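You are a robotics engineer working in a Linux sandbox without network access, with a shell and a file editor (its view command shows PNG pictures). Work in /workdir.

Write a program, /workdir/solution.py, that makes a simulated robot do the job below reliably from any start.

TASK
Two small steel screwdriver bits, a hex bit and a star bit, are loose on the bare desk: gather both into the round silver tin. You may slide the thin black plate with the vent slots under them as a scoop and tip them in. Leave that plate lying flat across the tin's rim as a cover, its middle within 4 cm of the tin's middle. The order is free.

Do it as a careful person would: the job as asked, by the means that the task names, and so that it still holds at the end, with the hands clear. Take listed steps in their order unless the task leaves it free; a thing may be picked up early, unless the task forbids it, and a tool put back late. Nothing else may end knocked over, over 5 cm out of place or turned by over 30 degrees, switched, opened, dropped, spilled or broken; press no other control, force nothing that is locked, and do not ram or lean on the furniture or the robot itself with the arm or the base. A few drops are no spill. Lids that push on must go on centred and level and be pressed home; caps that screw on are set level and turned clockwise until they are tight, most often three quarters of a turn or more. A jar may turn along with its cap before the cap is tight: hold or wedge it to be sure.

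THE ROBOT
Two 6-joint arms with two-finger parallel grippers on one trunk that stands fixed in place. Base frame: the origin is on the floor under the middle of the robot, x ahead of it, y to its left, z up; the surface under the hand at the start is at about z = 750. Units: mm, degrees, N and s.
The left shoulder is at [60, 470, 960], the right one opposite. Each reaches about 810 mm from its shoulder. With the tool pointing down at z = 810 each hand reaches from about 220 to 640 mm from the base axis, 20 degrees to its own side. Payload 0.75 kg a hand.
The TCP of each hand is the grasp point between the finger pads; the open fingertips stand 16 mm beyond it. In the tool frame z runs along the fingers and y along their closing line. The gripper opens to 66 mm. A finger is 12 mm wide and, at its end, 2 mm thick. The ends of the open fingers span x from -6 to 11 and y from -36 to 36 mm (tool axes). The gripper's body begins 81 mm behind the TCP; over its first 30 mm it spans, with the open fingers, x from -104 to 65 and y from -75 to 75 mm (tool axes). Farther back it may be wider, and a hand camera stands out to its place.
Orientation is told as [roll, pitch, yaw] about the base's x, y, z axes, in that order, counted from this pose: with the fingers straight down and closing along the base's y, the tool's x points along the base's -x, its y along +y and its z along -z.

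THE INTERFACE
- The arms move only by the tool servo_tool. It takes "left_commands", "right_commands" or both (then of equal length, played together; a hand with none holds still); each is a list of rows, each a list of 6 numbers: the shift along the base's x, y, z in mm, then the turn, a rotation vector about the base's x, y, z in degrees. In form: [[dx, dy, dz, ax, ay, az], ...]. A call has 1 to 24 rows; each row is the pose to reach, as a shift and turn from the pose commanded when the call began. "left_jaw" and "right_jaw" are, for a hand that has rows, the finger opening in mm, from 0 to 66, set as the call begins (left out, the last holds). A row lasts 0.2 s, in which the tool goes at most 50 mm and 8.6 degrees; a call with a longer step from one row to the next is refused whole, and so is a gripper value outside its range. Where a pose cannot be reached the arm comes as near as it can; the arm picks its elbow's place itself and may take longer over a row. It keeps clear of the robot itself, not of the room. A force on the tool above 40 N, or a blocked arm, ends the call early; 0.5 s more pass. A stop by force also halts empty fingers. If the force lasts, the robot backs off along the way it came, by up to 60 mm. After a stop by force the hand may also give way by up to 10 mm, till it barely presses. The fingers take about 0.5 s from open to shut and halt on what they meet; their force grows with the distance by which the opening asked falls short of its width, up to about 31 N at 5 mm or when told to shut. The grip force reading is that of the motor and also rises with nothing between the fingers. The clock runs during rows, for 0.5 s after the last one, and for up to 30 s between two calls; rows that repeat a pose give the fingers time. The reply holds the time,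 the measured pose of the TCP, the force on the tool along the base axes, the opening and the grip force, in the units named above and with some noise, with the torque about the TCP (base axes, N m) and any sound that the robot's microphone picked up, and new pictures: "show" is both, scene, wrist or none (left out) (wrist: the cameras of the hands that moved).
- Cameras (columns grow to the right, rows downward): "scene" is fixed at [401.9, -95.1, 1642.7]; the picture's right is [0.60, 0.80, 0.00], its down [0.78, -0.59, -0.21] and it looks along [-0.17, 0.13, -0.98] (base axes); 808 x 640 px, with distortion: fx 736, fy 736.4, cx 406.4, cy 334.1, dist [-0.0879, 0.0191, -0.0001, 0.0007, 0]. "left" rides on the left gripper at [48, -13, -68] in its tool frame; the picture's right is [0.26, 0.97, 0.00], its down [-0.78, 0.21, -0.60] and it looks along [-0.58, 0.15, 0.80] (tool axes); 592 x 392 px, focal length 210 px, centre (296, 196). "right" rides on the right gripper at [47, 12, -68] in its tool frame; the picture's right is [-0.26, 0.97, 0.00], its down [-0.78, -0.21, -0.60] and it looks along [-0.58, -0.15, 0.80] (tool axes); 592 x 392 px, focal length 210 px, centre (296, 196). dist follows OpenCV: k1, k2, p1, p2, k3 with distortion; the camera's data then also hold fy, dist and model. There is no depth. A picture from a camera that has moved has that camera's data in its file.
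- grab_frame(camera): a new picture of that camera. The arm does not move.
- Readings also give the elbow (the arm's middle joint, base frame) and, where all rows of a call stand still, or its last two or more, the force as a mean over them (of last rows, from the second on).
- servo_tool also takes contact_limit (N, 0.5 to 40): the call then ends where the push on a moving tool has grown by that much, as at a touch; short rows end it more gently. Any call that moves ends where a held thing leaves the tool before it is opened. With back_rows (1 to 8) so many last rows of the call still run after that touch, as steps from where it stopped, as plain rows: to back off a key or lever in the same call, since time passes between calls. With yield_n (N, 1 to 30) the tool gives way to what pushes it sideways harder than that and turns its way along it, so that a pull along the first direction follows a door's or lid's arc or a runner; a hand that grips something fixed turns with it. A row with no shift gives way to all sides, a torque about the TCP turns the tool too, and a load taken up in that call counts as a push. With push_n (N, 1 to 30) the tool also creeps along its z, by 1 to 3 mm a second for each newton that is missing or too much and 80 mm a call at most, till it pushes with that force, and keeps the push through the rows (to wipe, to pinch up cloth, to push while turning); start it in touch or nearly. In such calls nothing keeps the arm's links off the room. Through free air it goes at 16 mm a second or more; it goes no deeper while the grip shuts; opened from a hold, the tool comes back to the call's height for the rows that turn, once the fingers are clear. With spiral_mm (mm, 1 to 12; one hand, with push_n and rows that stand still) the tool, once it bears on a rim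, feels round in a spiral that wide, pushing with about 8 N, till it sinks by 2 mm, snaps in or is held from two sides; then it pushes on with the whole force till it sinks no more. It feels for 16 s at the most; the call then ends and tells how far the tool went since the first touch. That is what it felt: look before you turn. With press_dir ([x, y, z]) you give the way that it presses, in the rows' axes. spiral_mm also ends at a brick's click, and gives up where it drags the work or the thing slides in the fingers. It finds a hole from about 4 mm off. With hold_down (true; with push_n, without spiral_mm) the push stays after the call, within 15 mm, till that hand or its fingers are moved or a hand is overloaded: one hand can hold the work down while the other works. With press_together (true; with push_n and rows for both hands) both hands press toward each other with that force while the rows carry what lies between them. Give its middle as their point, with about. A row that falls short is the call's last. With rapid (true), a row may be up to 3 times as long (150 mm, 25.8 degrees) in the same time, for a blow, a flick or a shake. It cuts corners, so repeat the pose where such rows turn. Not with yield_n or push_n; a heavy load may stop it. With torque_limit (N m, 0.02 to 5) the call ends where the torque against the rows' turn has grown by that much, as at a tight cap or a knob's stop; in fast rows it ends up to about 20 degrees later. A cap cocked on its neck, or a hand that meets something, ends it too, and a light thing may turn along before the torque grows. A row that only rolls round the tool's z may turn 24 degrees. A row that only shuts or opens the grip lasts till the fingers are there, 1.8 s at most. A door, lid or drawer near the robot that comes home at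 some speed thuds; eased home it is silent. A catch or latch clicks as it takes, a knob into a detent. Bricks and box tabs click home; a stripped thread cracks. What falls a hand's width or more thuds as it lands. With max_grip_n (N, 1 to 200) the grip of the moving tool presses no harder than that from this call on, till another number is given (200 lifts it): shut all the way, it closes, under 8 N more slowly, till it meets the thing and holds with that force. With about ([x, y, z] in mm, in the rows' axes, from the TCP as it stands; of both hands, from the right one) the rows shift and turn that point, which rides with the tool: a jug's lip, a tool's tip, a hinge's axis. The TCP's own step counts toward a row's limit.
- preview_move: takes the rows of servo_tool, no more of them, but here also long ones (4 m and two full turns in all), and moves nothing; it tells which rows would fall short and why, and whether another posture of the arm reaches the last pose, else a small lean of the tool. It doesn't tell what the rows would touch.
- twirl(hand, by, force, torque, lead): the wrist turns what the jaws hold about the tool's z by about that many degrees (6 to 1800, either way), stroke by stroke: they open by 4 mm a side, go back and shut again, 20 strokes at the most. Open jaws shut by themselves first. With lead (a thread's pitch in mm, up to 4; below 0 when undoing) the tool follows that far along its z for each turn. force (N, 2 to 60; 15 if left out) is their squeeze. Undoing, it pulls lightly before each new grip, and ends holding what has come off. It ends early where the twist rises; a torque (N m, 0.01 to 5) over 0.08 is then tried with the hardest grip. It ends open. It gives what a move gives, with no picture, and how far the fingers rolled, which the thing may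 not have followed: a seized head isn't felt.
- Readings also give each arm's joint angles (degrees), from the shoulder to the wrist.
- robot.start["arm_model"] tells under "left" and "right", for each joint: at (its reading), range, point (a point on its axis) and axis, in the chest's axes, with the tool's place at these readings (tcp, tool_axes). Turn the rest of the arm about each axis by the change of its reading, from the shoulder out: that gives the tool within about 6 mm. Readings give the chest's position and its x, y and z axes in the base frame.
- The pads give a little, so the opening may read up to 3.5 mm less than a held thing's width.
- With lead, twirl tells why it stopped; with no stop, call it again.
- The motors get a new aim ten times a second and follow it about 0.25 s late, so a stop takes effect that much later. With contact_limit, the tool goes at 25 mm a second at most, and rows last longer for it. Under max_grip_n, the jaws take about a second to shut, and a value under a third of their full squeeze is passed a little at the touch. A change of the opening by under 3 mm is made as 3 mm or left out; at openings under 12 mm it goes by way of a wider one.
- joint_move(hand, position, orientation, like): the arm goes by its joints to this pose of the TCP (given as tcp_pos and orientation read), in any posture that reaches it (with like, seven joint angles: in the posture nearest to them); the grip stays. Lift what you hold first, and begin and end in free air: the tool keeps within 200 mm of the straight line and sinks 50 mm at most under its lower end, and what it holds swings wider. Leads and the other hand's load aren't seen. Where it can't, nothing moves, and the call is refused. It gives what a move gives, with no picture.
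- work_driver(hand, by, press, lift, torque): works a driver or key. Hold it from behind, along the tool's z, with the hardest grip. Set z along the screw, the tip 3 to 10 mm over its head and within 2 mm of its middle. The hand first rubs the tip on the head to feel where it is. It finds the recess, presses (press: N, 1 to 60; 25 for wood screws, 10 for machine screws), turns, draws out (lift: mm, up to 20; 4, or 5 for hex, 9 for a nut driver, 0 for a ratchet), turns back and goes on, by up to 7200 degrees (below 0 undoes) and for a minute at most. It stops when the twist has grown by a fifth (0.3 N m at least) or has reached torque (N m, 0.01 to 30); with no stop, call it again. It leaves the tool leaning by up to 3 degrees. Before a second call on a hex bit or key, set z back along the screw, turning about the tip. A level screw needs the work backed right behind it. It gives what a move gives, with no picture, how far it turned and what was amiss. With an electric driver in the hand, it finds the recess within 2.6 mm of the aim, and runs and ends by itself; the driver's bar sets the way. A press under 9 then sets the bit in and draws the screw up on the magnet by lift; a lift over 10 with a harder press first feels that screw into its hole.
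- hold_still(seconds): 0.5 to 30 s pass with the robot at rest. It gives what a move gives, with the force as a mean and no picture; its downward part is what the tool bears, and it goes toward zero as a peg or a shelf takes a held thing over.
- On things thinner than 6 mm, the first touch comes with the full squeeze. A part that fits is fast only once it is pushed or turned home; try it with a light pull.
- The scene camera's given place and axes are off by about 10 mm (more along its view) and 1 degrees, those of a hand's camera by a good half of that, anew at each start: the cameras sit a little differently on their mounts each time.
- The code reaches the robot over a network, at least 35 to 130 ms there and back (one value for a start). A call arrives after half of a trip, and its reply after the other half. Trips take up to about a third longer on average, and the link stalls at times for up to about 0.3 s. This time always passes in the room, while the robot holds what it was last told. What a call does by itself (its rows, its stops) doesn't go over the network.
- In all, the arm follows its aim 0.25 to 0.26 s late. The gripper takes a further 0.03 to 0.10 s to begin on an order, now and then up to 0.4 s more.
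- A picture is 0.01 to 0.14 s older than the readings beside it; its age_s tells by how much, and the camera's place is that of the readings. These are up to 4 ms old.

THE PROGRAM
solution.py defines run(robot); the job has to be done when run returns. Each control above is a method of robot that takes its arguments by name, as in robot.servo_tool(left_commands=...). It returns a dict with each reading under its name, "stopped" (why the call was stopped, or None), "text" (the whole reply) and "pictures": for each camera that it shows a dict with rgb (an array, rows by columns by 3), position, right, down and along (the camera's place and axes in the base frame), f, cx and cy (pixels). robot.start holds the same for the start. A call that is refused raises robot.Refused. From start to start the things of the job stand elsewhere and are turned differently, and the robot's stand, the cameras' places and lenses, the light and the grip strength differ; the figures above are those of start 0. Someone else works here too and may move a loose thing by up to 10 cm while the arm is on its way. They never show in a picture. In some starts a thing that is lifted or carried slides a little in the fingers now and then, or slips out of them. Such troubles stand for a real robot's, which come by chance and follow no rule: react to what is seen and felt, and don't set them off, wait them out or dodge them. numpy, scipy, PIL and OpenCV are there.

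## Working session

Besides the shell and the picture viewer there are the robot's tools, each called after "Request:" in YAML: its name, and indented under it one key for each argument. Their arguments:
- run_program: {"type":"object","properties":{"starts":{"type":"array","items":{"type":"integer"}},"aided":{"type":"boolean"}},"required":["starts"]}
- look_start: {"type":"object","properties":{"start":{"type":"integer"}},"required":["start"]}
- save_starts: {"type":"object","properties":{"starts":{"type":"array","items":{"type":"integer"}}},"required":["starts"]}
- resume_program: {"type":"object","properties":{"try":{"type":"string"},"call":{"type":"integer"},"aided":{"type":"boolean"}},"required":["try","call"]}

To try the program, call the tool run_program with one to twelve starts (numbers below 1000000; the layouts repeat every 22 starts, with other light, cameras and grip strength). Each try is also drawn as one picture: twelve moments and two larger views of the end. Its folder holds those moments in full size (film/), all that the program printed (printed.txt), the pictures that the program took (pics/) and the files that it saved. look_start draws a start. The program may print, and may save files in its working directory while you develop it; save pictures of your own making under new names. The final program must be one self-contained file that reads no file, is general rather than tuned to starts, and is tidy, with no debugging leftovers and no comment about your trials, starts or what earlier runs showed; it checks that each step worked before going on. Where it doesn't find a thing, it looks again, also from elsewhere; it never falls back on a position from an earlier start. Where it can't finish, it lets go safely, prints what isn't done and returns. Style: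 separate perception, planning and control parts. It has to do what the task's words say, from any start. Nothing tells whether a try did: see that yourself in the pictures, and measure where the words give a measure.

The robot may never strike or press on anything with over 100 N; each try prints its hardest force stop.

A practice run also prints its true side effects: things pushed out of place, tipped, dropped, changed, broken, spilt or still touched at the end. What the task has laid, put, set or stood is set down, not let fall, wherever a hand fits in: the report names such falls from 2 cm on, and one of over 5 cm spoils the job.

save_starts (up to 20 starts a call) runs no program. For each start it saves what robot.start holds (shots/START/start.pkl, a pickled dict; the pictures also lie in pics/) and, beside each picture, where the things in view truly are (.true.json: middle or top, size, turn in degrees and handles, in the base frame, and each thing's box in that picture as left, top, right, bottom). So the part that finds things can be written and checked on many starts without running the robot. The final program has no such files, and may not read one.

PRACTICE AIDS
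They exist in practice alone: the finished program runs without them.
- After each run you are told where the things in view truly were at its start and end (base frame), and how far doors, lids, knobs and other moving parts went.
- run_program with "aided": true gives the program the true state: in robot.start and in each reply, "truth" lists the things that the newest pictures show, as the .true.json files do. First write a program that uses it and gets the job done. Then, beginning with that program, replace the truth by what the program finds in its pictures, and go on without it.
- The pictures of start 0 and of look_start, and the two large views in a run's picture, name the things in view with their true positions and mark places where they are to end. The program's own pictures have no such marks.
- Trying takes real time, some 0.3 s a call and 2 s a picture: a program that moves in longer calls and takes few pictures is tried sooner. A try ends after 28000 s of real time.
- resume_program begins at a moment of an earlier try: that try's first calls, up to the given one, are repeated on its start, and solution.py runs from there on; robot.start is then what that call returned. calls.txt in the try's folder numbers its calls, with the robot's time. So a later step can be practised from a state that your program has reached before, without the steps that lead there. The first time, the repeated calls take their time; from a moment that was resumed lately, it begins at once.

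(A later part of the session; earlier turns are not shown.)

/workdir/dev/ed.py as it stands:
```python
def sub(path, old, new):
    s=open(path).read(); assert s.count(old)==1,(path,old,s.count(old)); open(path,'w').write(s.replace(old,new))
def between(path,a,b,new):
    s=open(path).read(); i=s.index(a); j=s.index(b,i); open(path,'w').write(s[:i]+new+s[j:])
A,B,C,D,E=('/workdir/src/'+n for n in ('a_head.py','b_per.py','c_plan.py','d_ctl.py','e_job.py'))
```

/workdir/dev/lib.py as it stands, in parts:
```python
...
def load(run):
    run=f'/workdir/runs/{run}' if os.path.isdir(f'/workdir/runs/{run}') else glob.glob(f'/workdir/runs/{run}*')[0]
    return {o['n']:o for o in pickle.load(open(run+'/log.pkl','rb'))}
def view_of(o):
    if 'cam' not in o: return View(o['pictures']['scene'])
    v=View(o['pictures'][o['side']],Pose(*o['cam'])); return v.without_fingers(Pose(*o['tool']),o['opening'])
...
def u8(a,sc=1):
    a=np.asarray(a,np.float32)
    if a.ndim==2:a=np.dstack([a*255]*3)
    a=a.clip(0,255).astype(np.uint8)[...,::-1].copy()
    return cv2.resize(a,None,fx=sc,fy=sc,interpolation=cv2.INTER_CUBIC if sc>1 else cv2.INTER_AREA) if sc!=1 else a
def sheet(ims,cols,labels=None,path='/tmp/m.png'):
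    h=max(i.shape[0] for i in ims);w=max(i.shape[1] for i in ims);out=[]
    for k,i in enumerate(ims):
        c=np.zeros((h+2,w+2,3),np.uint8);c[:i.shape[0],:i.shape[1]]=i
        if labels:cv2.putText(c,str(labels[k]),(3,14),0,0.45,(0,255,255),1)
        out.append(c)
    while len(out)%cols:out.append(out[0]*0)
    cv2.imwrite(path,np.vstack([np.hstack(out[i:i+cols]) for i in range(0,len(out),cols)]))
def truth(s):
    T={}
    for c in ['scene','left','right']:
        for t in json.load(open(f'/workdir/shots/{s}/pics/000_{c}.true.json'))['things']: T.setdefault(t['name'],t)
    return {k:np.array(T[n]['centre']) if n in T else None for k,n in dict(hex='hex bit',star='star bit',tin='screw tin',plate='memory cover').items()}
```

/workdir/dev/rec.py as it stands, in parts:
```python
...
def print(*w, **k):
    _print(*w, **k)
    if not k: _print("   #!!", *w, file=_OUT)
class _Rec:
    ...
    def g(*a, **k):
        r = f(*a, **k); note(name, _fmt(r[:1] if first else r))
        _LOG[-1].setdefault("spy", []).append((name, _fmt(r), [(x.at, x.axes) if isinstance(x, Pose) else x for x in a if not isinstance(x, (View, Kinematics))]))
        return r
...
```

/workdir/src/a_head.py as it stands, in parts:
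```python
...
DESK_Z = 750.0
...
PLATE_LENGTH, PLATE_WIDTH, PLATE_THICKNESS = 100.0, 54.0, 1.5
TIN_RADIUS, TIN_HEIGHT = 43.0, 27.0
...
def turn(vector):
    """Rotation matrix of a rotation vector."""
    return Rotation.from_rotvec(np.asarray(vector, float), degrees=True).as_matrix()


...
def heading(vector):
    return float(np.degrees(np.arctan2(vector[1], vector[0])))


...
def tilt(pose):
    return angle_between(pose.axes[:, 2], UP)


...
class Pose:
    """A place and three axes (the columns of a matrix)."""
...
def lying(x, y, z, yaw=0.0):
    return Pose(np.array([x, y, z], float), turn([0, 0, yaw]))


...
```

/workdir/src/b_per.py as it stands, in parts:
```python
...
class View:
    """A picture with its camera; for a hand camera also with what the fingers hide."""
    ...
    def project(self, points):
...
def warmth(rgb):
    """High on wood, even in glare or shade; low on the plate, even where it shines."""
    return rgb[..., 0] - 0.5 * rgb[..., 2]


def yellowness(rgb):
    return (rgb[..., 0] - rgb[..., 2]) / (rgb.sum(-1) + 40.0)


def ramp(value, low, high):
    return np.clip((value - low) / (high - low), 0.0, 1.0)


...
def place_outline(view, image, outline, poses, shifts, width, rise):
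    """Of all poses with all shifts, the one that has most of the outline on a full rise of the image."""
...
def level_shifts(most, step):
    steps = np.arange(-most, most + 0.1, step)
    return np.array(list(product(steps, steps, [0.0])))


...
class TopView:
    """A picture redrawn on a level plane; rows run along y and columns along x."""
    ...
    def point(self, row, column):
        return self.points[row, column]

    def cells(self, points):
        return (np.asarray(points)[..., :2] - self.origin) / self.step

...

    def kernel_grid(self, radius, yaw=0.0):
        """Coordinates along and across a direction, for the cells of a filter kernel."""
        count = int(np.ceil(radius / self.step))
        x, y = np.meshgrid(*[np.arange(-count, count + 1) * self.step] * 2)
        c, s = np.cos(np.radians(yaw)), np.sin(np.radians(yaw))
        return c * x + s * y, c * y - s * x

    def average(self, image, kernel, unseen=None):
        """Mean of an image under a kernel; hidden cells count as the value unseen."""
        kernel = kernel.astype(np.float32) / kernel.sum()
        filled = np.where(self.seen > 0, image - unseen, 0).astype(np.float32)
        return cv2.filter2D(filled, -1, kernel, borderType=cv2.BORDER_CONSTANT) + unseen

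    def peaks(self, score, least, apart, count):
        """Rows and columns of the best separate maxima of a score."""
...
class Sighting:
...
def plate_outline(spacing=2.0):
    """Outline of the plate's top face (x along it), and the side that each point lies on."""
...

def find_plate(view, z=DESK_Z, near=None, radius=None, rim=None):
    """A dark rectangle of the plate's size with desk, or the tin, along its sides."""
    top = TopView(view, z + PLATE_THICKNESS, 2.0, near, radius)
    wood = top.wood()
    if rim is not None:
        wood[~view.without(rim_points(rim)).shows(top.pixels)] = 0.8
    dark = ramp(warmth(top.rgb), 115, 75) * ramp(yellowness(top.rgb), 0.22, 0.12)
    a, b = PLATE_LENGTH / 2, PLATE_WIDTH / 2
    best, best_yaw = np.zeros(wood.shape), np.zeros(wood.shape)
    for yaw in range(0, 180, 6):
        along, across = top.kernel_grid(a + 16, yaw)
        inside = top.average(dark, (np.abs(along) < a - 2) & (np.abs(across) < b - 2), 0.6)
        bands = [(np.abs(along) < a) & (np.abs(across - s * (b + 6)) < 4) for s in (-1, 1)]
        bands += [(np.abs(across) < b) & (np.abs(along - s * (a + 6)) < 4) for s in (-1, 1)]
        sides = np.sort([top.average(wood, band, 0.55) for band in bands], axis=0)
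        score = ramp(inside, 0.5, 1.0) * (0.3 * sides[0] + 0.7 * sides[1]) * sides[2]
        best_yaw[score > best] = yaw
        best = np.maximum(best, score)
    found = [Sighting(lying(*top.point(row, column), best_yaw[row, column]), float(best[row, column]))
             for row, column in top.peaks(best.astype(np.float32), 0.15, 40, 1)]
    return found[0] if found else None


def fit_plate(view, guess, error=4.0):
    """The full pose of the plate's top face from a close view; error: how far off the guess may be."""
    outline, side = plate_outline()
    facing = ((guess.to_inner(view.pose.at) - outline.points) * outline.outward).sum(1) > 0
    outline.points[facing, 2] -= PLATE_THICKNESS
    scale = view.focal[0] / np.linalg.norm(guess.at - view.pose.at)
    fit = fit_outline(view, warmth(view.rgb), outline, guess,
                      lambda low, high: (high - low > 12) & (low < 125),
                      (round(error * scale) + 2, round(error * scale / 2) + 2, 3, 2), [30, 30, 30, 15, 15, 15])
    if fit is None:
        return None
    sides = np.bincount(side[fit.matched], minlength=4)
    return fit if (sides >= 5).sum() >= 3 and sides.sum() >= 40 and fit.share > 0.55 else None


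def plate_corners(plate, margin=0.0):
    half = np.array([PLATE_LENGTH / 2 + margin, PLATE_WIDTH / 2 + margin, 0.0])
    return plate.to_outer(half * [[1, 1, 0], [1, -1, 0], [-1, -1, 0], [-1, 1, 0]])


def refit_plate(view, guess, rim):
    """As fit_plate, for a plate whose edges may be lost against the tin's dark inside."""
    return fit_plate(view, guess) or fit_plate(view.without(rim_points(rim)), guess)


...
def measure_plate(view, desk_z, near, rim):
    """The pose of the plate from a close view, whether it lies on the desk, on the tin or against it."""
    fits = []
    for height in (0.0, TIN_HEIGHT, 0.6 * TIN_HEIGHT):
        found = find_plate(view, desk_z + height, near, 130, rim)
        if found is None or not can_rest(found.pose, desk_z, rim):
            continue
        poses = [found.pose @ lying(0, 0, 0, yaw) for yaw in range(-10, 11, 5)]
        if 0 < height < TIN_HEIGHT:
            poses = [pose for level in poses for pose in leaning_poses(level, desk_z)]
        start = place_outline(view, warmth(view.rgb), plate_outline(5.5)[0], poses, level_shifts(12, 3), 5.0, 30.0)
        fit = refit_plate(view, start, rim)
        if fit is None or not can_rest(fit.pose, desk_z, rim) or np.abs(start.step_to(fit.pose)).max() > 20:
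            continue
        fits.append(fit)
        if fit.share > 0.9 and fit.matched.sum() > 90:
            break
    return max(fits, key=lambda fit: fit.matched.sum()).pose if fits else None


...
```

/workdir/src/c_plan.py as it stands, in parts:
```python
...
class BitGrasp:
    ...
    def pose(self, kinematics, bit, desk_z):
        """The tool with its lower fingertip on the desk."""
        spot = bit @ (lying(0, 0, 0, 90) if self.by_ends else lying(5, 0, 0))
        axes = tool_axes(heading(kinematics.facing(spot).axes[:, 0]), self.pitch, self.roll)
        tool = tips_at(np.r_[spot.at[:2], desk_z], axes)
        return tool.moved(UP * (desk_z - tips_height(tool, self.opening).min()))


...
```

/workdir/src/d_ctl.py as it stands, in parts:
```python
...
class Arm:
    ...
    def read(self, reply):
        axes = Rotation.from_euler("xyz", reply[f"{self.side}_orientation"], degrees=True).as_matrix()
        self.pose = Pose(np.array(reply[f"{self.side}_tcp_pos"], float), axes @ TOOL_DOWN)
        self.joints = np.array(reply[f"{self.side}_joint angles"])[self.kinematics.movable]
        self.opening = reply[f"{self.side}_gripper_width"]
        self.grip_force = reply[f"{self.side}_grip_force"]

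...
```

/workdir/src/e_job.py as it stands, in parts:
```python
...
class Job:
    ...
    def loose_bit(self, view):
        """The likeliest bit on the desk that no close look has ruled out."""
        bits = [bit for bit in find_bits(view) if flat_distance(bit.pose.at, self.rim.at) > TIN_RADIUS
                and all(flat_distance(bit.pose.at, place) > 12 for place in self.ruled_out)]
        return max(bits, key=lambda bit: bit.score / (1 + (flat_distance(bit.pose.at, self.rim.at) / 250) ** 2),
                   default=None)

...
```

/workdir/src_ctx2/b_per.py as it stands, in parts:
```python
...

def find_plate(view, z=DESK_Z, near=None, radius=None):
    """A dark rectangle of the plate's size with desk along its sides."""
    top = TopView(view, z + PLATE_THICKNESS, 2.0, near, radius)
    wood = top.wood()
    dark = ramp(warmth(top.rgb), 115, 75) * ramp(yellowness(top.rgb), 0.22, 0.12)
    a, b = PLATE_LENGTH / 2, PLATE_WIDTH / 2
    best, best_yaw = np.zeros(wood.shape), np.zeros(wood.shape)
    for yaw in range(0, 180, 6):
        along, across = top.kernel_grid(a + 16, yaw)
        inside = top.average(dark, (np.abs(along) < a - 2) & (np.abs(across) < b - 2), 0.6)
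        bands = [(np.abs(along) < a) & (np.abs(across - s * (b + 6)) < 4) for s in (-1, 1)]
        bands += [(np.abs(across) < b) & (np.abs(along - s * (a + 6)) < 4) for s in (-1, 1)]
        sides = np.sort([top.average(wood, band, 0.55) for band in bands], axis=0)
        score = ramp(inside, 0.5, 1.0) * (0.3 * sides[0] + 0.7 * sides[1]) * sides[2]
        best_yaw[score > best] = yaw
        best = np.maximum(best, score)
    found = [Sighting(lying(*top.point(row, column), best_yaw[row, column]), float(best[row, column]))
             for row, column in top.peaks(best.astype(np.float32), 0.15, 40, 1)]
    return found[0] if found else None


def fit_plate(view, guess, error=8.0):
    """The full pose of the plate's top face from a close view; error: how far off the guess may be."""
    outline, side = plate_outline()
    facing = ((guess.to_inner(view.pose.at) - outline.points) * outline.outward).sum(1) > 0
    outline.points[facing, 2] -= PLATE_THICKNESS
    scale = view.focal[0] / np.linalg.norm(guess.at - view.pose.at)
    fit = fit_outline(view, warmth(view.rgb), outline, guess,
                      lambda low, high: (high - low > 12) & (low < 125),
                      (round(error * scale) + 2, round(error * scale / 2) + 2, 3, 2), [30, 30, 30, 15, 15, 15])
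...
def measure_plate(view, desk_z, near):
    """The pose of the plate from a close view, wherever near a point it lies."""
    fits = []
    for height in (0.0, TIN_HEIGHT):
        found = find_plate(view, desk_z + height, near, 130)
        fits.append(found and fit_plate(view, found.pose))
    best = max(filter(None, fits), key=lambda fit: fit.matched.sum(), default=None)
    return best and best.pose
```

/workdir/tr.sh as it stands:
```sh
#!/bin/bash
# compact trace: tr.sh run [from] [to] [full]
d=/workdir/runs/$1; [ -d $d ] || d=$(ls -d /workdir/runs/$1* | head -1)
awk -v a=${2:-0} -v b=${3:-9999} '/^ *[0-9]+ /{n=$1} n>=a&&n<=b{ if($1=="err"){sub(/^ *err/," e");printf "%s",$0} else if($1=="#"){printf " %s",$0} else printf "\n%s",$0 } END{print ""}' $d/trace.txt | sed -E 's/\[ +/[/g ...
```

```bash
cd /workdir; for s in 3 12 5 7 14; do echo == $s; ./tr.sh 014_start$s 0 400 | awk '/DROP/{f=1} f' | head -12 | cut -c1-330; done; cat > /tmp/t.py <<'EOF'
exec(open('dev/lib.py').read())
ims=[];labs=[]
for r in ['014_start3','014_start12','014_start5','014_start7']:
    L=load(r); drop=[int(l.split()[0]) for l in os.popen(f'./tr.sh {r}').read().split('\n') if 'DROP' in l][0]
    k=0
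    for n,o in L.items():
        if n>drop and o['kind']=='grab_frame' and k<2:
            v=view_of(o);k+=1
            if 'cam' in o: ims.append(u8(v.rgb))
            else:
                c=v.project(np.array([380,0,760.])).astype(int); ims.append(u8(v.rgb[c[1]-65:c[1]+65,c[0]-98:c[0]+98],3))
            labs.append(f'{r} {n}')
sheet(ims,2,labs)
EOF
python3 /tmp/t.py
```

```text
== 3
 27 l p[344.7 33.7 810] o[0.2 -10 -93.8] Fz1.5 w54.3 g33 e [0.6 -1.3 -0.3] # DROP -55 0 0
 #!! Trying again: dropped on purpose.
 31 picture scene # find_plate [364 -46 751.5] y42 s0.32
 35 picture left # find_plate [314 -38 751.5]] y60 s0.36 # refit_plate None # find_plate [336 -20 767.7] y60 s0.40 # refit_plate None # measure_plate None
 #!! Trying again: the plate is not where it was seen.
 38 picture scene # find_plate [364 -46 751.5] y42 s0.32
 42 picture left # find_plate [314 -38 751.5]] y90 s0.38 # refit_plate None # find_plate [336 -20 767.7] y78 s0.43 # refit_plate None # measure_plate None
 #!! Trying again: the plate is not where it was seen.
 45 picture scene # find_plate [364 -46 751.5] y42 s0.32
 49 picture left # find_plate [316 -38 751.5]] y90 s0.40 # refit_plate None # find_plate [340 -22 767.7] y78 s0.45 # refit_plate None # measure_plate None
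 #!! Trying again: the plate is not where it was seen.
 52 picture scene # find_plate [364 -46 751.5] y42 s0.32
== 12
 43 l p[389.4 14.2 810.2] o[-0.2 -14.8 -75.2] Fz1.3 w54.2 g24 e [0.3 -0.1 -0.5] # DROP -40 0 0
 #!! Trying again: dropped on purpose.
 47 picture scene # find_plate [382 -20 751.5] y0 s0.47
 50 picture left # find_plate [416 -26 751.5]] y0 s0.48 # refit_plate None # find_plate [406 -20 767.7] y30 s0.56 # refit_plate None # measure_plate None
 #!! Trying again: the plate is not where it was seen.
 52 picture scene # find_plate [382 -20 751.5] y0 s0.47
 55 picture left # find_plate [418 -18 751.5]] y0 s0.53 # refit_plate None # find_plate [406 -20 767.7] y36 s0.62 # refit_plate None # measure_plate None
 #!! Trying again: the plate is not where it was seen.
 57 picture scene # find_plate [382 -20 751.5] y0 s0.47
 60 picture left # find_plate [418 -18 751.5]] y0 s0.53 # refit_plate None # find_plate [406 -22 767.7] y30 s0.62 # refit_plate None # measure_plate None
 #!! Trying again: the plate is not where it was seen.
 62 picture scene # find_plate [382 -20 751.5] y0 s0.47
== 5
 29 l p[373.1 -12.9 810.8] o[0.2 -15 -81.2] Fz1.4 w54.3 g33 e [1.5 -0.2 0.1] # DROP -26 0 0
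 #!! Trying again: dropped on purpose.
 33 picture scene # find_plate [390 -36 751.5] y114 s0.57
 37 picture left # find_plate [382 -60 751.5]] y102 s0.70 # refit_plate None # find_plate [378 -28 767.7]] y103 n[5.7 -20.6] 111/133 # measure_plate [372.9 -22.1 772.2]]
 40 picture left # find_plate [392.9 -26.1 751.5]] y102 s0.81 # refit_plate [373.9 -21.5 771.6]] 41/43 # find_plate [386.9 -24.1 767.7]] y103 n[5.1 -21] 115/138 # measure_plate [374 -20.8 771.6]] # fit_rim [376.8 -33.8 778.4] y0 n[0.6 -0.8] 90/90 # covers Fals
 43 picture left # refit_plate [374.5 -21.3 771.2]] 94/138
 46 picture left # refit_plate [374 -20.9 771]] 87/138
 53 picture left # refit_plate [375.7 -20.2 771]] 42/45 # grip error [0.2 -0.8 0.2]
 58 picture left # refit_plate [373.4 -31.8 800.9]] 63/107 # tin_has_left False
 69 picture left # find_plate [396.8 -55.8 751.5]] y102 s0.85 # refit_plate [375.5 -34.4 777.9]] 102/138 # find_plate [380.8 -37.8 767.7]] y104 n[0.9 0.2] 102/138 # measure_plate [375.5 -34.4 777.9]] # fit_rim [377.6 -35.1 778.5] y-0 n[0.7 0.2] 58/58 # covers 
 71 picture scene
== 7
 25 l p[343.7 3.3 810] o[-0.1 -9.7 -94.2] Fz0.7 w54.4 g24 e [1.3 0.2 -0.3] # DROP -38 0 0
 #!! Trying again: dropped on purpose.
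 29 picture scene # find_plate [346 20 751.5] y90 s0.28
 32 picture left # find_plate [354 0 751.5]] y84 s0.76 # refit_plate [345.2 6.6 778.3]] 62/70 # find_plate [346 6 767.7]] y85 n[-0.6 1.9] # fit_rim [342.6 -30.5 777.7] y-0 n[-1.2 -0.2] 83/90 # covers False # plan_plate_grasp P(p-10 a-20 c8.0)
 35 picture left # refit_plate [345.1 7.9 778.5]] 65/71
 40 picture left # refit_plate [344.8 8.1 778.6]] 67/72
 46 picture left # refit_plate [344.7 8 777.9]] 64/71 # grip error [2.7 -4.1 -0.3]
 51 picture left # refit_plate [342.1 -31.7 797.2] y-96 110/118 # tin_has_left False
 61 picture left # find_plate [360.6 -60.5 751.5]] y84 s0.88 # refit_plate [348 -31.4 778.3]] 100/138 # find_plate [352.6 -36.5 767.7]] y86 n[-1 0.3] 100/138 # measure_plate [348 -31.4 778.3]] # fit_rim [343.5 -26.1 778.2] y-0 n[-1.7 -0.5] 57/57 # covers True
 63 picture scene
== 14
 59 l p[404.4 -29.5 810.5] o[-0.3 -24.7 -84.6] Fz3.2 w54.4 g33 e [0.5 0.7 -0.6] # DROP -20 15 10
 #!! Trying again: dropped on purpose.
 64 picture scene # find_plate [406 -14 751.5] y102 s0.53
 67 picture left # find_plate [414 -40 751.5]] y90 s0.76 # refit_plate [405 -32.2 788.3]] 102/138 # find_plate [408 -36 767.7]] y92 n[13.5 11.5] 87/138 # measure_plate [405 -32.2 788.3]]
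 69 picture left # find_plate [411 -38.2 751.5]] y96 s0.80 # refit_plate [404.2 -32.6 787.1]] 111/138 # find_plate [405 -34.2 767.7]] y95 n[7.4 3.6] 111/138 # measure_plate [404.2 -32.6 787.1]] # fit_rim [391.2 -47.5 787.6] y0 n[-0.2 0.8] 31/31 # covers True
 71 picture scene
```

View /tmp/m.png

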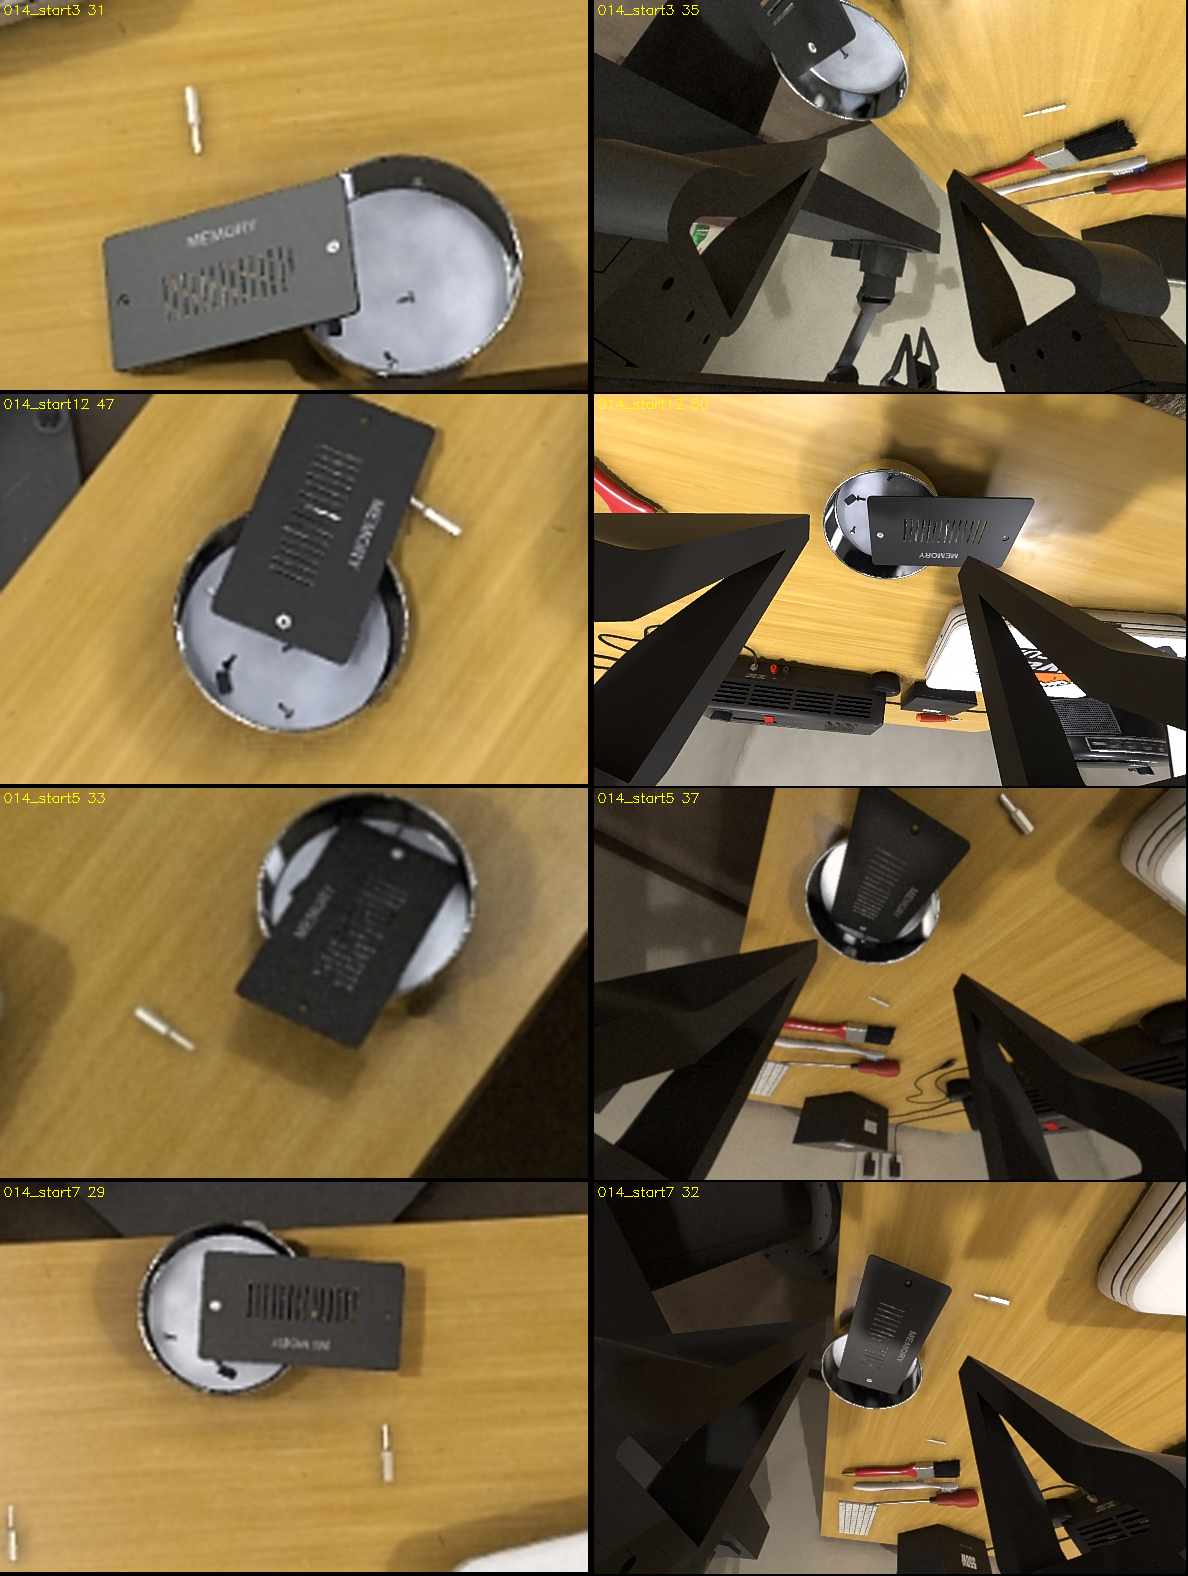

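```bash
cd /workdir; sed -n '/    def average/,/^@dataclass/p' src/b_per.py; cp src/b_per.py /tmp/b_old.py; cat > /tmp/e.py <<'EOF'
exec(open('dev/ed.py').read())
between(B,'def find_plate(','def fit_plate(',
'''def find_plate(view, z=DESK_Z, near=None, radius=None):
    """A grey rectangle of the plate's size with a sharp step to a warmer tone along all its sides."""
    top = TopView(view, z + PLATE_THICKNESS, 2.0, near, radius)
    warm = warmth(top.rgb)
    grey = ramp(warm, 125, 85) * ramp(yellowness(top.rgb), 0.22, 0.12)
    a, b = PLATE_LENGTH / 2, PLATE_WIDTH / 2
    best, best_yaw = np.zeros(warm.shape), np.zeros(warm.shape)
    for yaw in range(0, 180, 5):
        along, across = top.kernel_grid(np.hypot(a, b), yaw)
        sides = []
        for angle, line in ((0, (np.abs(along - a + 1) < 1.2) & (np.abs(across) < b - 3)),
                            (90, (np.abs(across - b) < 1.2) & (np.abs(along) < a - 6))):
            step = turn([0, 0, yaw + angle])[:2, 0] * (4.0 if angle else 5.0)
            for way in (1, -1):
                inside, outside, seen = (top.shifted(grey, -way * step), top.shifted(warm, way * step),
                                         top.shifted(top.seen, way * step) * top.shifted(top.seen, -way * step))
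                rise = inside * np.clip((outside - top.shifted(warm, -way * step)) / 35, -0.3, 1)
                sides.append(top.average(np.where(seen > 0.99, rise, 0.4), line[::way, ::way], 0.4))
        inside = top.average(grey, (np.abs(along) < a - 5) & (np.abs(across) < b - 4), 0.7)
        ends, flanks = np.clip(sides[:2], 0, 1), np.clip(sides[2:], 0, 1)
        score = ramp(inside, 0.5, 0.95) * flanks.prod(0) * (0.2 + 0.4 * ends.sum(0))
        best_yaw[score > best] = yaw
        best = np.maximum(best, score)
    found = [Sighting(lying(*top.point(row, column), best_yaw[row, column]), float(best[row, column]))
             for row, column in top.peaks(cv2.blur(best.astype(np.float32), (3, 3)), 0.12, 40, 1)]
    return found[0] if found else None


''')
sub(B,'''    def kernel_grid(''','''    def shifted(self, image, shift):
        """The image's values at some distance (x, y) from each cell."""
        matrix = np.c_[np.eye(2), -shift / self.step]
        return cv2.warpAffine(image, matrix, image.shape[::-1], borderMode=cv2.BORDER_REPLICATE)

    def kernel_grid(''')
sub(B,'find_plate(view, desk_z + height, near, 130, rim)','find_plate(view, desk_z + height, near, 130)')
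EOF
python3 /tmp/e.py
cat > dev/platetest.py <<'EOF'
exec(open('/workdir/dev/lib.py').read())
from multiprocessing import Pool
cv2.setNumThreads(1)
def one(s):
    st=pickle.load(open(f'/workdir/shots/{s}/start.pkl','rb')); t=time.time()
    f=find_plate(View(st['pictures']['scene'])); T=truth(s)['plate']
    return s,f and round(f.score,2),f and np.round(f.pose.at[:2]-T[:2]),f and round(heading(f.pose.axes[:,0])),round(time.time()-t,1)
def two(r):
    L=load(r);out=[];last=None
    for n,o in L.items():
        if o['kind']=='grab_frame' and 'cam' not in o and any(s[0]=='find_plate' for s in o.get('spy',[])):
            f=find_plate(view_of(o)); old=[s[1] for s in o['spy'] if s[0]=='find_plate'][0]
            new=f and f'{f.pose.at[:2]} y{heading(f.pose.axes[:,0]):.0f} s{f.score:.2f}'
            if old!=last: out.append(f'{r} {n} old {old} new {new}')
            last=old
    return '\n'.join(out)
with Pool(8) as p:
    print(*p.map(one,range(40)),sep='\n')
    print(*p.map(two,[r[5:] for r in sorted(glob.glob('runs/01[2-9]_*'))]),sep='\n')
EOF
nproc; python3 dev/platetest.py 2>&1 | sed 's/array//'
```

```text
    def average(self, image, kernel, unseen=None):
        """Mean of an image under a kernel; hidden cells count as the value unseen."""
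        kernel = kernel.astype(np.float32) / kernel.sum()
        filled = np.where(self.seen > 0, image - unseen, 0).astype(np.float32)
        return cv2.filter2D(filled, -1, kernel, borderType=cv2.BORDER_CONSTANT) + unseen

    def peaks(self, score, least, apart, count):
        """Rows and columns of the best separate maxima of a score."""
        score, found = score.copy(), []
        while len(found) < count and score.max() > least:
            row, column = np.unravel_index(np.argmax(score), score.shape)
            found.append((row, column))
            cv2.circle(score, (int(column), int(row)), int(apart / self.step), float(least), -1)
        return found

    def wood(self):
        """How much each cell looks like bare desk, 0 to 1."""
        rgb = cv2.GaussianBlur(self.rgb, (0, 0), 0.7)
        red, green = rgb[..., 0], rgb[..., 1]
        glare = ramp(red, 110, 200)
        return (ramp(yellowness(rgb) + 0.06 * glare, 0.10, 0.16) * ramp(red, 45, 75)
                * ramp(green / (red + 1), 0.55, 0.64))


@dataclass
2
(0, 0.99, ([ 18., -18.]), 90, 4.0)
(1, 0.42, ([ 10., -10.]), 95, 4.0)
(2, 0.99, ([-18.,   0.]), 90, 4.2)
(3, 0.98, ([  2., -14.]), 90, 4.3)
(4, 1.0, ([-10.,   2.]), 90, 4.0)
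(5, 0.99, ([ 0., -4.]), 90, 4.1)
(6, 0.99, ([8., 4.]), 90, 4.2)
(7, 0.14, ([54., 36.]), 0, 4.2)
(8, 0.99, ([-4.,  0.]), 90, 4.2)
(9, 0.99, ([-24.,  -6.]), 90, 4.3)
(10, 1.0, ([ 16., -10.]), 90, 4.2)
(11, 1.0, ([-12.,  12.]), 90, 4.1)
(12, 0.99, ([-14.,   8.]), 90, 4.2)
(13, 0.99, ([-18.,  -8.]), 90, 4.3)
(14, 0.99, ([-4.,  8.]), 90, 4.1)
(15, 1.0, ([-8.,  6.]), 90, 4.0)
(16, 0.99, ([2., 8.]), 90, 4.5)
(17, 0.99, ([ 2., -4.]), 90, 4.6)
(18, 0.99, ([18., -6.]), 90, 4.4)
(19, 1.0, ([-22.,   0.]), 90, 4.4)
(20, 1.0, ([ -4., -10.]), 90, 4.2)
(21, 1.0, ([-2.,  8.]), 90, 4.7)
(22, 1.0, ([-14.,   2.]), 90, 4.6)
(23, 1.0, ([ -4., -22.]), 90, 4.5)
(24, 0.63, ([16.,  4.]), 90, 4.4)
(25, 1.0, ([-16.,   4.]), 90, 4.6)
(26, 0.99, ([ 4., 12.]), 90, 4.2)
(27, 0.93, ([-6., -8.]), 90, 4.6)
(28, 0.76, ([-8.,  4.]), 90, 4.6)
(29, 1.0, ([-4., -2.]), 90, 4.3)
(30, 0.59, ([ -2., -14.]), 90, 4.1)
(31, 0.99, ([6., 6.]), 90, 4.3)
(32, 0.43, ([-10.,   4.]), 90, 2.5)
(33, 0.49, ([12., -6.]), 90, 2.1)
(34, 0.99, ([-16.,  -6.]), 90, 2.4)
(35, 1.0, ([ 12., -16.]), 90, 2.0)
(36, 0.85, ([ 0., 16.]), 90, 2.5)
(37, 0.99, ([ 14., -12.]), 90, 2.1)
(38, 0.48, ([-8., -2.]), 90, 2.4)
(39, 1.0, ([ -2., -12.]), 90, 2.1)
012_start3 56 old [352.  120.  751.5] y90 s1.00 new [352. 116.] y90 s0.98
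012_start4 77 old [390.  230.  751.5] y90 s1.00 new [390. 232.] y90 s1.00
012_start4 89 old [414.  326.  751.5] y90 s1.00 new [412. 322.] y90 s1.00
012_start4 112 old [412.  322.  751.5] y90 s1.00 new [412. 324.] y90 s1.00
012_start5 60 old [350.  124.  751.5] y90 s1.00 new [350. 126.] y90 s1.00
012_start6 67 old [358.  182.  751.5] y90 s1.00 new [358. 184.] y90 s0.99
012_start7 59 old [352.  124.  751.5] y90 s0.94 new [352. 124.] y90 s0.99
012_start8 61 old [346.  130.  751.5] y90 s1.00 new [348. 130.] y90 s0.99
012_start8 144 old [346.  128.  751.5] y90 s1.00 new [346. 128.] y90 s1.00
012_start8 184 old [352.  128.  751.5] y90 s1.00 new [352. 128.] y90 s0.99
012_start8 226 old [404.    8.  751.5] y120 s0.57 new [406.   4.] y120 s0.52
012_start8 356 old [404.    6.  751.5] y120 s0.59 new [406.   2.] y120 s0.62
013_start3 4 old [352.  120.  751.5] y90 s1.00 new [352. 116.] y90 s0.98
013_start3 33 old [362.  -30.  751.5] y120 s0.29 new None
013_start5 4 old [350.  124.  751.5] y90 s1.00 new [350. 126.] y90 s1.00
013_start5 30 old [356.   30.  751.5] y114 s0.51 new [358.  26.] y115 s0.83
013_start5 62 old [356.   30.  751.5] y114 s0.54 new [360.  24.] y115 s0.83
013_start5 93 old [356.   30.  751.5] y114 s0.55 new [360.  24.] y115 s0.81
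013_start5 110 old [356.   30.  751.5] y114 s0.54 new [360.  24.] y115 s0.81
013_start5 128 old [356.   30.  751.5] y114 s0.55 new [360.  24.] y115 s0.82
013_start6 4 old [358.  182.  751.5] y90 s1.00 new [358. 184.] y90 s0.99
013_start6 30 old [360.  180.  751.5] y90 s1.00 new [358. 182.] y90 s0.99
013_start6 65 old [432.    2.  751.5] y138 s0.87 new [432.   0.] y135 s0.98
013_start8 4 old [346.  130.  751.5] y90 s1.00 new [348. 130.] y90 s0.99
013_start8 32 old [352.  116.  751.5] y96 s1.00 new [352. 116.] y95 s1.00
013_start8 58 old [352.  112.  751.5] y96 s1.00 new [352. 112.] y95 s1.00
013_start8 86 old [384.    2.  751.5] y132 s0.66 new [388.  -2.] y130 s0.72
013_start8 135 old [384.   -4.  751.5] y126 s0.69 new [386.  -8.] y125 s0.79
013_start8 168 old [384.   -4.  751.5] y126 s0.68 new [386.  -8.] y125 s0.77
013_start8 187 old [384.   -6.  751.5] y126 s0.69 new [386.  -8.] y125 s0.77
013_start8 212 old [382.   -6.  751.5] y126 s0.70 new [384. -10.] y125 s0.76
013_start8 246 old [380.   -8.  751.5] y126 s0.70 new [382. -12.] y125 s0.75
013_start8 266 old [384.   -6.  751.5] y126 s0.70 new [386. -10.] y125 s0.79
014_start12 4 old [336.  136.  751.5] y90 s1.00 new [336. 138.] y90 s0.99
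014_start12 47 old [382.  -20.  751.5] y0 s0.47 new [372.  32.] y105 s0.56
014_start14 4 old [396.  188.  751.5] y90 s1.00 new [396. 188.] y90 s0.99
014_start14 31 old [400.  176.  751.5] y96 s0.98 new [400. 176.] y95 s0.98
014_start14 64 old [406.  -14.  751.5] y102 s0.53 new [404. -12.] y90 s0.69
014_start3 4 old [352.  120.  751.5] y90 s1.00 new [352. 116.] y90 s0.98
014_start3 31 old [364.  -46.  751.5] y42 s0.32 new None
014_start5 4 old [350.  124.  751.5] y90 s1.00 new [350. 126.] y90 s1.00
014_start5 33 old [390.  -36.  751.5] y114 s0.57 new [378. -42.] y95 s0.65
014_start7 4 old [352.  122.  751.5] y90 s0.94 new [352. 124.] y90 s0.99
014_start7 29 old [346.   20.  751.5] y90 s0.28 new [344.   4.] y85 s0.68
```

```bash
cd /workdir; cat > /tmp/e.py <<'EOF'
exec(open('dev/ed.py').read())
between(B,'def find_plate(','def fit_plate(',
'''def find_plate(view, z=DESK_Z, near=None, radius=None):
    """A grey rectangle of the plate's size with a sharp step to a warmer tone along three or four sides."""
    top = TopView(view, z + PLATE_THICKNESS, 2.0, near, radius)
    warm, yellow = warmth(top.rgb), yellowness(top.rgb)
    cues = np.dstack([ramp(warm, 125, 85) * ramp(yellow, 0.22, 0.12), top.seen, warm / 35, yellow / 0.14])
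    a, b = PLATE_LENGTH / 2, PLATE_WIDTH / 2
    best, best_yaw = np.zeros(warm.shape), np.zeros(warm.shape)
    for yaw in range(0, 180, 5):
        along, across = top.kernel_grid(np.hypot(a, b), yaw)
        end, flank = turn([0, 0, yaw])[:2, :2].T
        sides = []
        for step, line in ((5 * end, (np.abs(along - a + 1) < 1.2) & (np.abs(across) < b - 3)),
                           (4 * flank, (np.abs(across - b) < 1.2) & (np.abs(along) < a - 6))):
            pair = top.shifted(cues, -step), top.shifted(cues, step)
            for way in (1, -1):
                inner, outer = pair[::way]
                rise = np.maximum(outer[..., 2] - inner[..., 2], outer[..., 3] - inner[..., 3])
                rise = np.where(inner[..., 1] * outer[..., 1] > 0.99, inner[..., 0] * np.clip(rise, -0.3, 1), 0.4)
                sides.append(top.average(rise, line[::way, ::way], 0.4))
        inside = top.average(cues[..., 0], (np.abs(along) < a - 5) & (np.abs(across) < b - 4), 0.7)
        sides = np.clip(np.sort(sides, axis=0), 0, 1)
        score = ramp(inside, 0.5, 0.95) * (0.5 * sides[0] + 0.5 * sides[1]) * sides[2] * sides[3]
        best_yaw[score > best] = yaw
        best = np.maximum(best, score)
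    found = [Sighting(lying(*top.point(row, column), best_yaw[row, column]), float(best[row, column]))
             for row, column in top.peaks(cv2.blur(best.astype(np.float32), (3, 3)), 0.12, 40, 1)]
    return found[0] if found else None


''')
sub(B,'image.shape[::-1], borderMode','image.shape[1::-1], borderMode')
EOF
python3 /tmp/e.py
cat > dev/platetest2.py <<'EOF'
# best and second-best score of find_plate in scene views
exec(open('/workdir/dev/lib.py').read())
from multiprocessing import Pool
cv2.setNumThreads(1)
_pk=TopView.peaks
def pk(self,score,least,apart,count):
    global second
    r=_pk(self,score,0.0,60,2); second=[(self.point(*p)[:2].astype(int).tolist(),round(float(score[p]),2)) for p in r]
    return _pk(self,score,least,apart,count)
TopView.peaks=pk
def two(r):
    L=load(r);out=[];last=None
    for n,o in L.items():
        if o['kind']=='grab_frame' and 'cam' not in o and (n==max(L) or any(s[0]=='find_plate' for s in o.get('spy',[]))):
            old=([s[1] for s in o.get('spy',[]) if s[0]=='find_plate']+['END'])[0]
            if old[:12]==last or 's1.00' in old and n>5: continue
            last=old[:12]
            f=find_plate(view_of(o))
            out.append(f'{r} {n} {old=="END" and "END" or ""} {f and round(heading(f.pose.axes[:,0]))} {second}')
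    return '\n'.join(out)
with Pool(2) as p:
    print(*p.map(two,[r[5:] for r in sorted(glob.glob('runs/01[1-9]_*'))]),sep='\n')
EOF
time python3 dev/platetest2.py 2>&1 | sed 's/array//'
```

```text
011_start0 108  125 [([416, -38], 0.6), ([534, 250], 0.23)]
011_start0 157 END 125 [([416, -38], 0.6), ([534, 250], 0.23)]
011_start11 62  90 [([338, 142], 0.94), ([492, 280], 0.21)]
011_start11 119  125 [([398, -6], 0.53), ([492, 280], 0.21)]
011_start11 188 END 125 [([398, -6], 0.53), ([492, 280], 0.21)]
011_start13 101  110 [([316, -124], 0.58), ([494, 182], 0.14)]
011_start13 167 END 110 [([316, -124], 0.57), ([494, 182], 0.14)]
011_start2 177  95 [([382, 140], 0.88), ([556, 314], 0.23)]
011_start2 220  120 [([384, -40], 0.53), ([556, 314], 0.23)]
011_start2 301 END 120 [([384, -40], 0.53), ([556, 314], 0.23)]
011_start21 94  125 [([402, -8], 0.73), ([512, 268], 0.23)]
011_start21 182 END 125 [([402, -8], 0.74), ([512, 268], 0.23)]
011_start9 268  110 [([358, 144], 0.89), ([494, 304], 0.25)]
011_start9 342  125 [([314, 70], 0.64), ([494, 304], 0.24)]
011_start9 409 END 125 [([314, 70], 0.64), ([494, 304], 0.24)]
012_start3 94 END 120 [([354, -42], 0.48), ([524, 252], 0.18)]
012_start4 151 END 135 [([420, 40], 0.46), ([550, 368], 0.2)]
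012_start5 99 END 115 [([380, -54], 0.52), ([520, 252], 0.28)]
012_start6 104 END 130 [([390, -48], 0.49), ([532, 310], 0.24)]
012_start7 59  90 [([352, 124], 0.92), ([506, 258], 0.23)]
012_start7 96 END 115 [([344, -38], 0.39), ([506, 258], 0.23)]
012_start8 226  120 [([408, 2], 0.56), ([518, 262], 0.25)]
012_start8 356  120 [([406, 2], 0.61), ([518, 262], 0.25)]
012_start8 388 END 125 [([438, -64], 0.61), ([518, 262], 0.25)]
013_start3 4  90 [([352, 116], 0.97), ([524, 252], 0.18)]
013_start3 33  100 [([524, 252], 0.18), ([550, 192], 0.14)]
013_start3 88 END 100 [([524, 252], 0.18), ([550, 192], 0.13)]
013_start5 4  90 [([350, 126], 0.99), ([518, 252], 0.28)]
013_start5 30  115 [([358, 26], 0.82), ([520, 252], 0.28)]
013_start5 232 END 115 [([360, 24], 0.81), ([518, 252], 0.28)]
013_start6 4  90 [([358, 184], 0.96), ([532, 310], 0.24)]
013_start6 65  135 [([432, 0], 0.94), ([532, 310], 0.24)]
013_start6 162 END 130 [([392, -42], 0.57), ([532, 310], 0.24)]
013_start8 4  90 [([348, 130], 0.94), ([518, 262], 0.25)]
013_start8 86  130 [([388, -2], 0.64), ([518, 262], 0.25)]
013_start8 135  125 [([386, -8], 0.65), ([518, 262], 0.25)]
013_start8 187  125 [([386, -8], 0.65), ([518, 262], 0.26)]
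013_start8 212  125 [([384, -10], 0.63), ([518, 262], 0.25)]
013_start8 246  125 [([382, -12], 0.62), ([518, 262], 0.25)]
013_start8 266  125 [([388, -10], 0.65), ([518, 262], 0.25)]
013_start8 302 END 125 [([434, -64], 0.45), ([518, 262], 0.25)]
014_start12 4  90 [([336, 138], 0.94), ([406, 394], 0.23)]
014_start12 47  105 [([372, 32], 0.65), ([406, 394], 0.23)]
014_start12 102 END 105 [([372, 32], 0.64), ([406, 394], 0.23)]
014_start14 4  90 [([396, 188], 0.89), ([554, 330], 0.25)]
014_start14 31  95 [([400, 176], 0.9), ([554, 330], 0.26)]
014_start14 64  95 [([404, -12], 0.63), ([554, 330], 0.25)]
014_start14 71 END 95 [([404, -12], 0.64), ([554, 330], 0.25)]
014_start3 4  90 [([352, 116], 0.97), ([524, 252], 0.18)]
014_start3 31  100 [([354, 28], 0.57), ([524, 252], 0.18)]
014_start3 115 END 100 [([354, 28], 0.57), ([524, 252], 0.18)]
014_start5 4  90 [([350, 126], 0.99), ([518, 252], 0.28)]
014_start5 33  95 [([378, -40], 0.69), ([520, 252], 0.28)]
014_start5 71 END 100 [([380, -50], 0.51), ([518, 252], 0.28)]
014_start7 4  90 [([352, 124], 0.92), ([506, 258], 0.24)]
014_start7 29  85 [([344, 4], 0.74), ([506, 258], 0.23)]
014_start7 63 END 85 [([348, -36], 0.69), ([506, 258], 0.23)]
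real	0m31.817s
user	1m0.351s
sys	0m0.605s
```

```bash
cd /workdir; cat > /tmp/e.py <<'EOF'
exec(open('dev/ed.py').read())
sub(B,'def find_plate(view, z=DESK_Z, near=None, radius=None):','def find_plate(view, z=DESK_Z, near=None, radius=None, least=0.32):')
sub(B,'(3, 3)), 0.12, 40, 1)]','(3, 3)), least, 40, 1)]')
sub(B,'find_plate(view, desk_z + height, near, 130)','find_plate(view, desk_z + height, near, 140, least=0.1)')
EOF
python3 /tmp/e.py
cat > dev/platetest3.py <<'EOF'
exec(open('/workdir/dev/lib.py').read())
from multiprocessing import Pool
cv2.setNumThreads(1)
def f(p): return p and f'{p.at} y{heading(p.axes[:,0])%180:.0f} t{tilt(p):.0f}'
def two(r):
    L=load(r);out=[];last=None
    for n,o in L.items():
        for s in o.get('spy',[]):
            if s[0]=='measure_plate':
                dz,near,rim=s[2]; rim=Pose(*rim); t=time.time()
                p=measure_plate(view_of(o),dz,near,rim)
                old=s[1]; 
                same=(p is None and old=='None') or (p is not None and old!='None' and np.abs(np.array(old[1:old.index(']')].split(),float)-p.at).max()<2)
                bit=any(x[0]=='find_bits' for x in o['spy'])
                out.append(None if same and (p is not None or bit) else f'{r} {n} {"bit" if bit else ""} old {old} new {f(p)} {time.time()-t:.1f}s')
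    return f'{r} {len(out)} views\n'+'\n'.join(filter(None,out))
with Pool(2) as p:
    print(*p.map(two,[r[5:] for r in sorted(glob.glob('runs/01[2-9]_*'))]),sep='\n')
EOF
time python3 dev/platetest3.py 2>&1 | grep -v '^$'
```

```text
012_start3 4 views
012_start4 7 views
012_start5 4 views
012_start6 4 views
012_start7 4 views
012_start8 20 views
013_start3 12 views
013_start3 36  old None new None 1.0s
013_start3 41  old None new None 1.0s
013_start3 46  old None new None 1.0s
013_start3 51  old None new None 0.9s
013_start3 56  old None new None 1.0s
013_start3 61  old None new None 0.9s
013_start3 66  old None new None 1.0s
013_start3 71  old None new None 0.9s
013_start3 76  old None new None 1.0s
013_start3 81  old None new None 0.9s
013_start3 86  old None new None 1.0s
013_start5 14 views
013_start5 131  old [355.1  37.8 768.5] y118 n[-8.1 15.8] new [355.5  37.3 766.5] y118 t18 0.4s
013_start6 9 views
013_start8 17 views
014_start12 13 views
014_start12 50  old None new [385.3  18.9 779.7] y105 t2 1.4s
014_start12 55  old None new [385.3  19.2 779.1] y105 t2 1.6s
014_start12 60  old None new [385.4  19.2 779.4] y105 t2 1.3s
014_start12 65  old None new [385.3  19.1 779.4] y105 t2 1.4s
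014_start12 70  old None new [385.6  19.1 779.6] y105 t2 1.3s
014_start12 75  old None new [385.7  19.2 778.9] y105 t2 1.2s
014_start12 80  old None new [385.2  19.1 779.4] y105 t2 1.3s
014_start12 85  old None new [385.   19.2 779.9] y105 t2 1.2s
014_start12 90  old None new [384.7  18.8 780.5] y105 t1 1.2s
014_start12 95  old None new [385.3  19.1 779.7] y105 t2 1.2s
014_start12 100  old None new [385.   18.9 780.1] y105 t1 1.4s
014_start14 6 views
014_start3 12 views
014_start3 35  old None new None 1.4s
014_start3 42  old None new None 1.4s
014_start3 49  old None new None 1.4s
014_start3 56  old None new None 1.4s
014_start3 63  old None new None 1.4s
014_start3 72  old None new None 1.3s
014_start3 80  old None new None 1.4s
014_start3 87  old None new None 1.3s
014_start3 96  old None new None 1.3s
014_start3 104  old None new None 1.3s
014_start3 112  old None new None 1.3s
014_start5 4 views
014_start7 3 views
014_start7 32  old [345.2   6.6 778.3] y85 n[-0.6  1.9] new None 1.4s
real	0m52.098s
user	1m38.318s
sys	0m0.311s
```

```bash
cd /workdir; cat > /tmp/t.py <<'EOF'
exec(open('dev/lib.py').read())
L=load('014_start7');o=L[32];dz,near,rim=[s for s in o['spy'] if s[0]=='measure_plate'][0][2];rim=Pose(*rim);v=view_of(o)
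ims=[]
for h in (0,27,16):
    f=find_plate(v,dz+h,near,140,least=0.02); print(h,f and (f.pose.at,heading(f.pose.axes[:,0]),f.score))
    top=TopView(v,dz+h+1.5,0.7,near,100); im=u8(top.rgb*top.seen[...,None])
    if f:
        cv2.polylines(im,[np.int32(top.cells(plate_corners(f.pose)))],True,(0,0,255))
        poses = [f.pose @ lying(0, 0, 0, yaw) for yaw in range(-10, 11, 5)]
        st=place_outline(v, warmth(v.rgb), plate_outline(5.5)[0], poses, level_shifts(12, 3), 5.0, 30.0)
        print('  start',st.at,heading(st.axes[:,0])); g=refit_plate(v,st,rim); print('  ',g and (g.pose.at,g.matched.sum(),g.seen.sum()))
    ims.append(im)
ims.append(u8(warmth(v.rgb)[30:280,180:420]/160))
sheet(ims,4)
EOF
python3 /tmp/t.py
```

```text
0 (array([250. ,  54. , 751.5]), 5.0, 0.16445568203926086)
  start [250.   57.  751.5] 1.1207920358908964e-16
   None
27 (array([346. ,   8. , 778.5]), 89.99999999999999, 0.3361603319644928)
  start [346.   20.  778.5] 84.99999999999999
   None
16 (array([346. ,   6. , 767.5]), 85.0, 0.43083101511001587)
  start [346.    6.  767.5] 85.0
   (array([345.2,   6.6, 778. ]), np.int64(62), np.int64(70))
```

View /tmp/m.png

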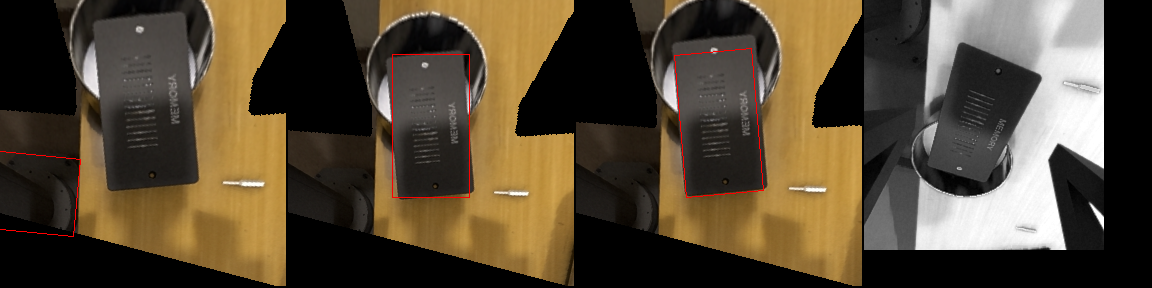

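```bash
cd /workdir; cat > /tmp/e.py <<'EOF'
exec(open('dev/ed.py').read())
sub(B,'''    fits = []
    for height in (0.0, TIN_HEIGHT, 0.6 * TIN_HEIGHT):''','''    shadowless = np.minimum(warmth(view.rgb) + 400 * np.maximum(yellowness(view.rgb) - 0.1, 0), 125)
    fits = []
    for height in (0.0, TIN_HEIGHT, 0.6 * TIN_HEIGHT):''')
sub(B,'place_outline(view, warmth(view.rgb), plate_outline(5.5)[0], poses, level_shifts(12, 3), 5.0, 30.0)','place_outline(view, shadowless, plate_outline(5.5)[0], poses, level_shifts(12, 3), 5.0, 30.0)')
EOF
python3 /tmp/e.py; python3 dev/platetest3.py 2>&1 | grep -v '^$' | grep -v "013_start3\|014_start3\|views"
```

```text
013_start5 131  old [355.1  37.8 768.5] y118 n[-8.1 15.8] new [355.5  37.3 766.5] y118 t18 0.4s
014_start12 50  old None new [385.3  18.9 779.7] y105 t2 1.4s
014_start12 55  old None new [385.3  19.2 779.1] y105 t2 1.3s
014_start12 60  old None new [385.4  19.2 779.4] y105 t2 1.4s
014_start12 65  old None new [385.3  19.1 779.4] y105 t2 1.4s
014_start12 70  old None new [385.6  19.1 779.6] y105 t2 1.4s
014_start12 75  old None new [385.7  19.2 778.9] y105 t2 1.3s
014_start12 80  old None new [385.2  19.1 779.4] y105 t2 1.3s
014_start12 85  old None new [385.   19.2 779.9] y105 t2 1.3s
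014_start12 90  old None new [384.7  18.8 780.5] y105 t1 1.4s
014_start12 95  old None new [385.3  19.1 779.7] y105 t2 1.3s
014_start12 100  old None new [385.   18.9 780.1] y105 t1 1.3s
```

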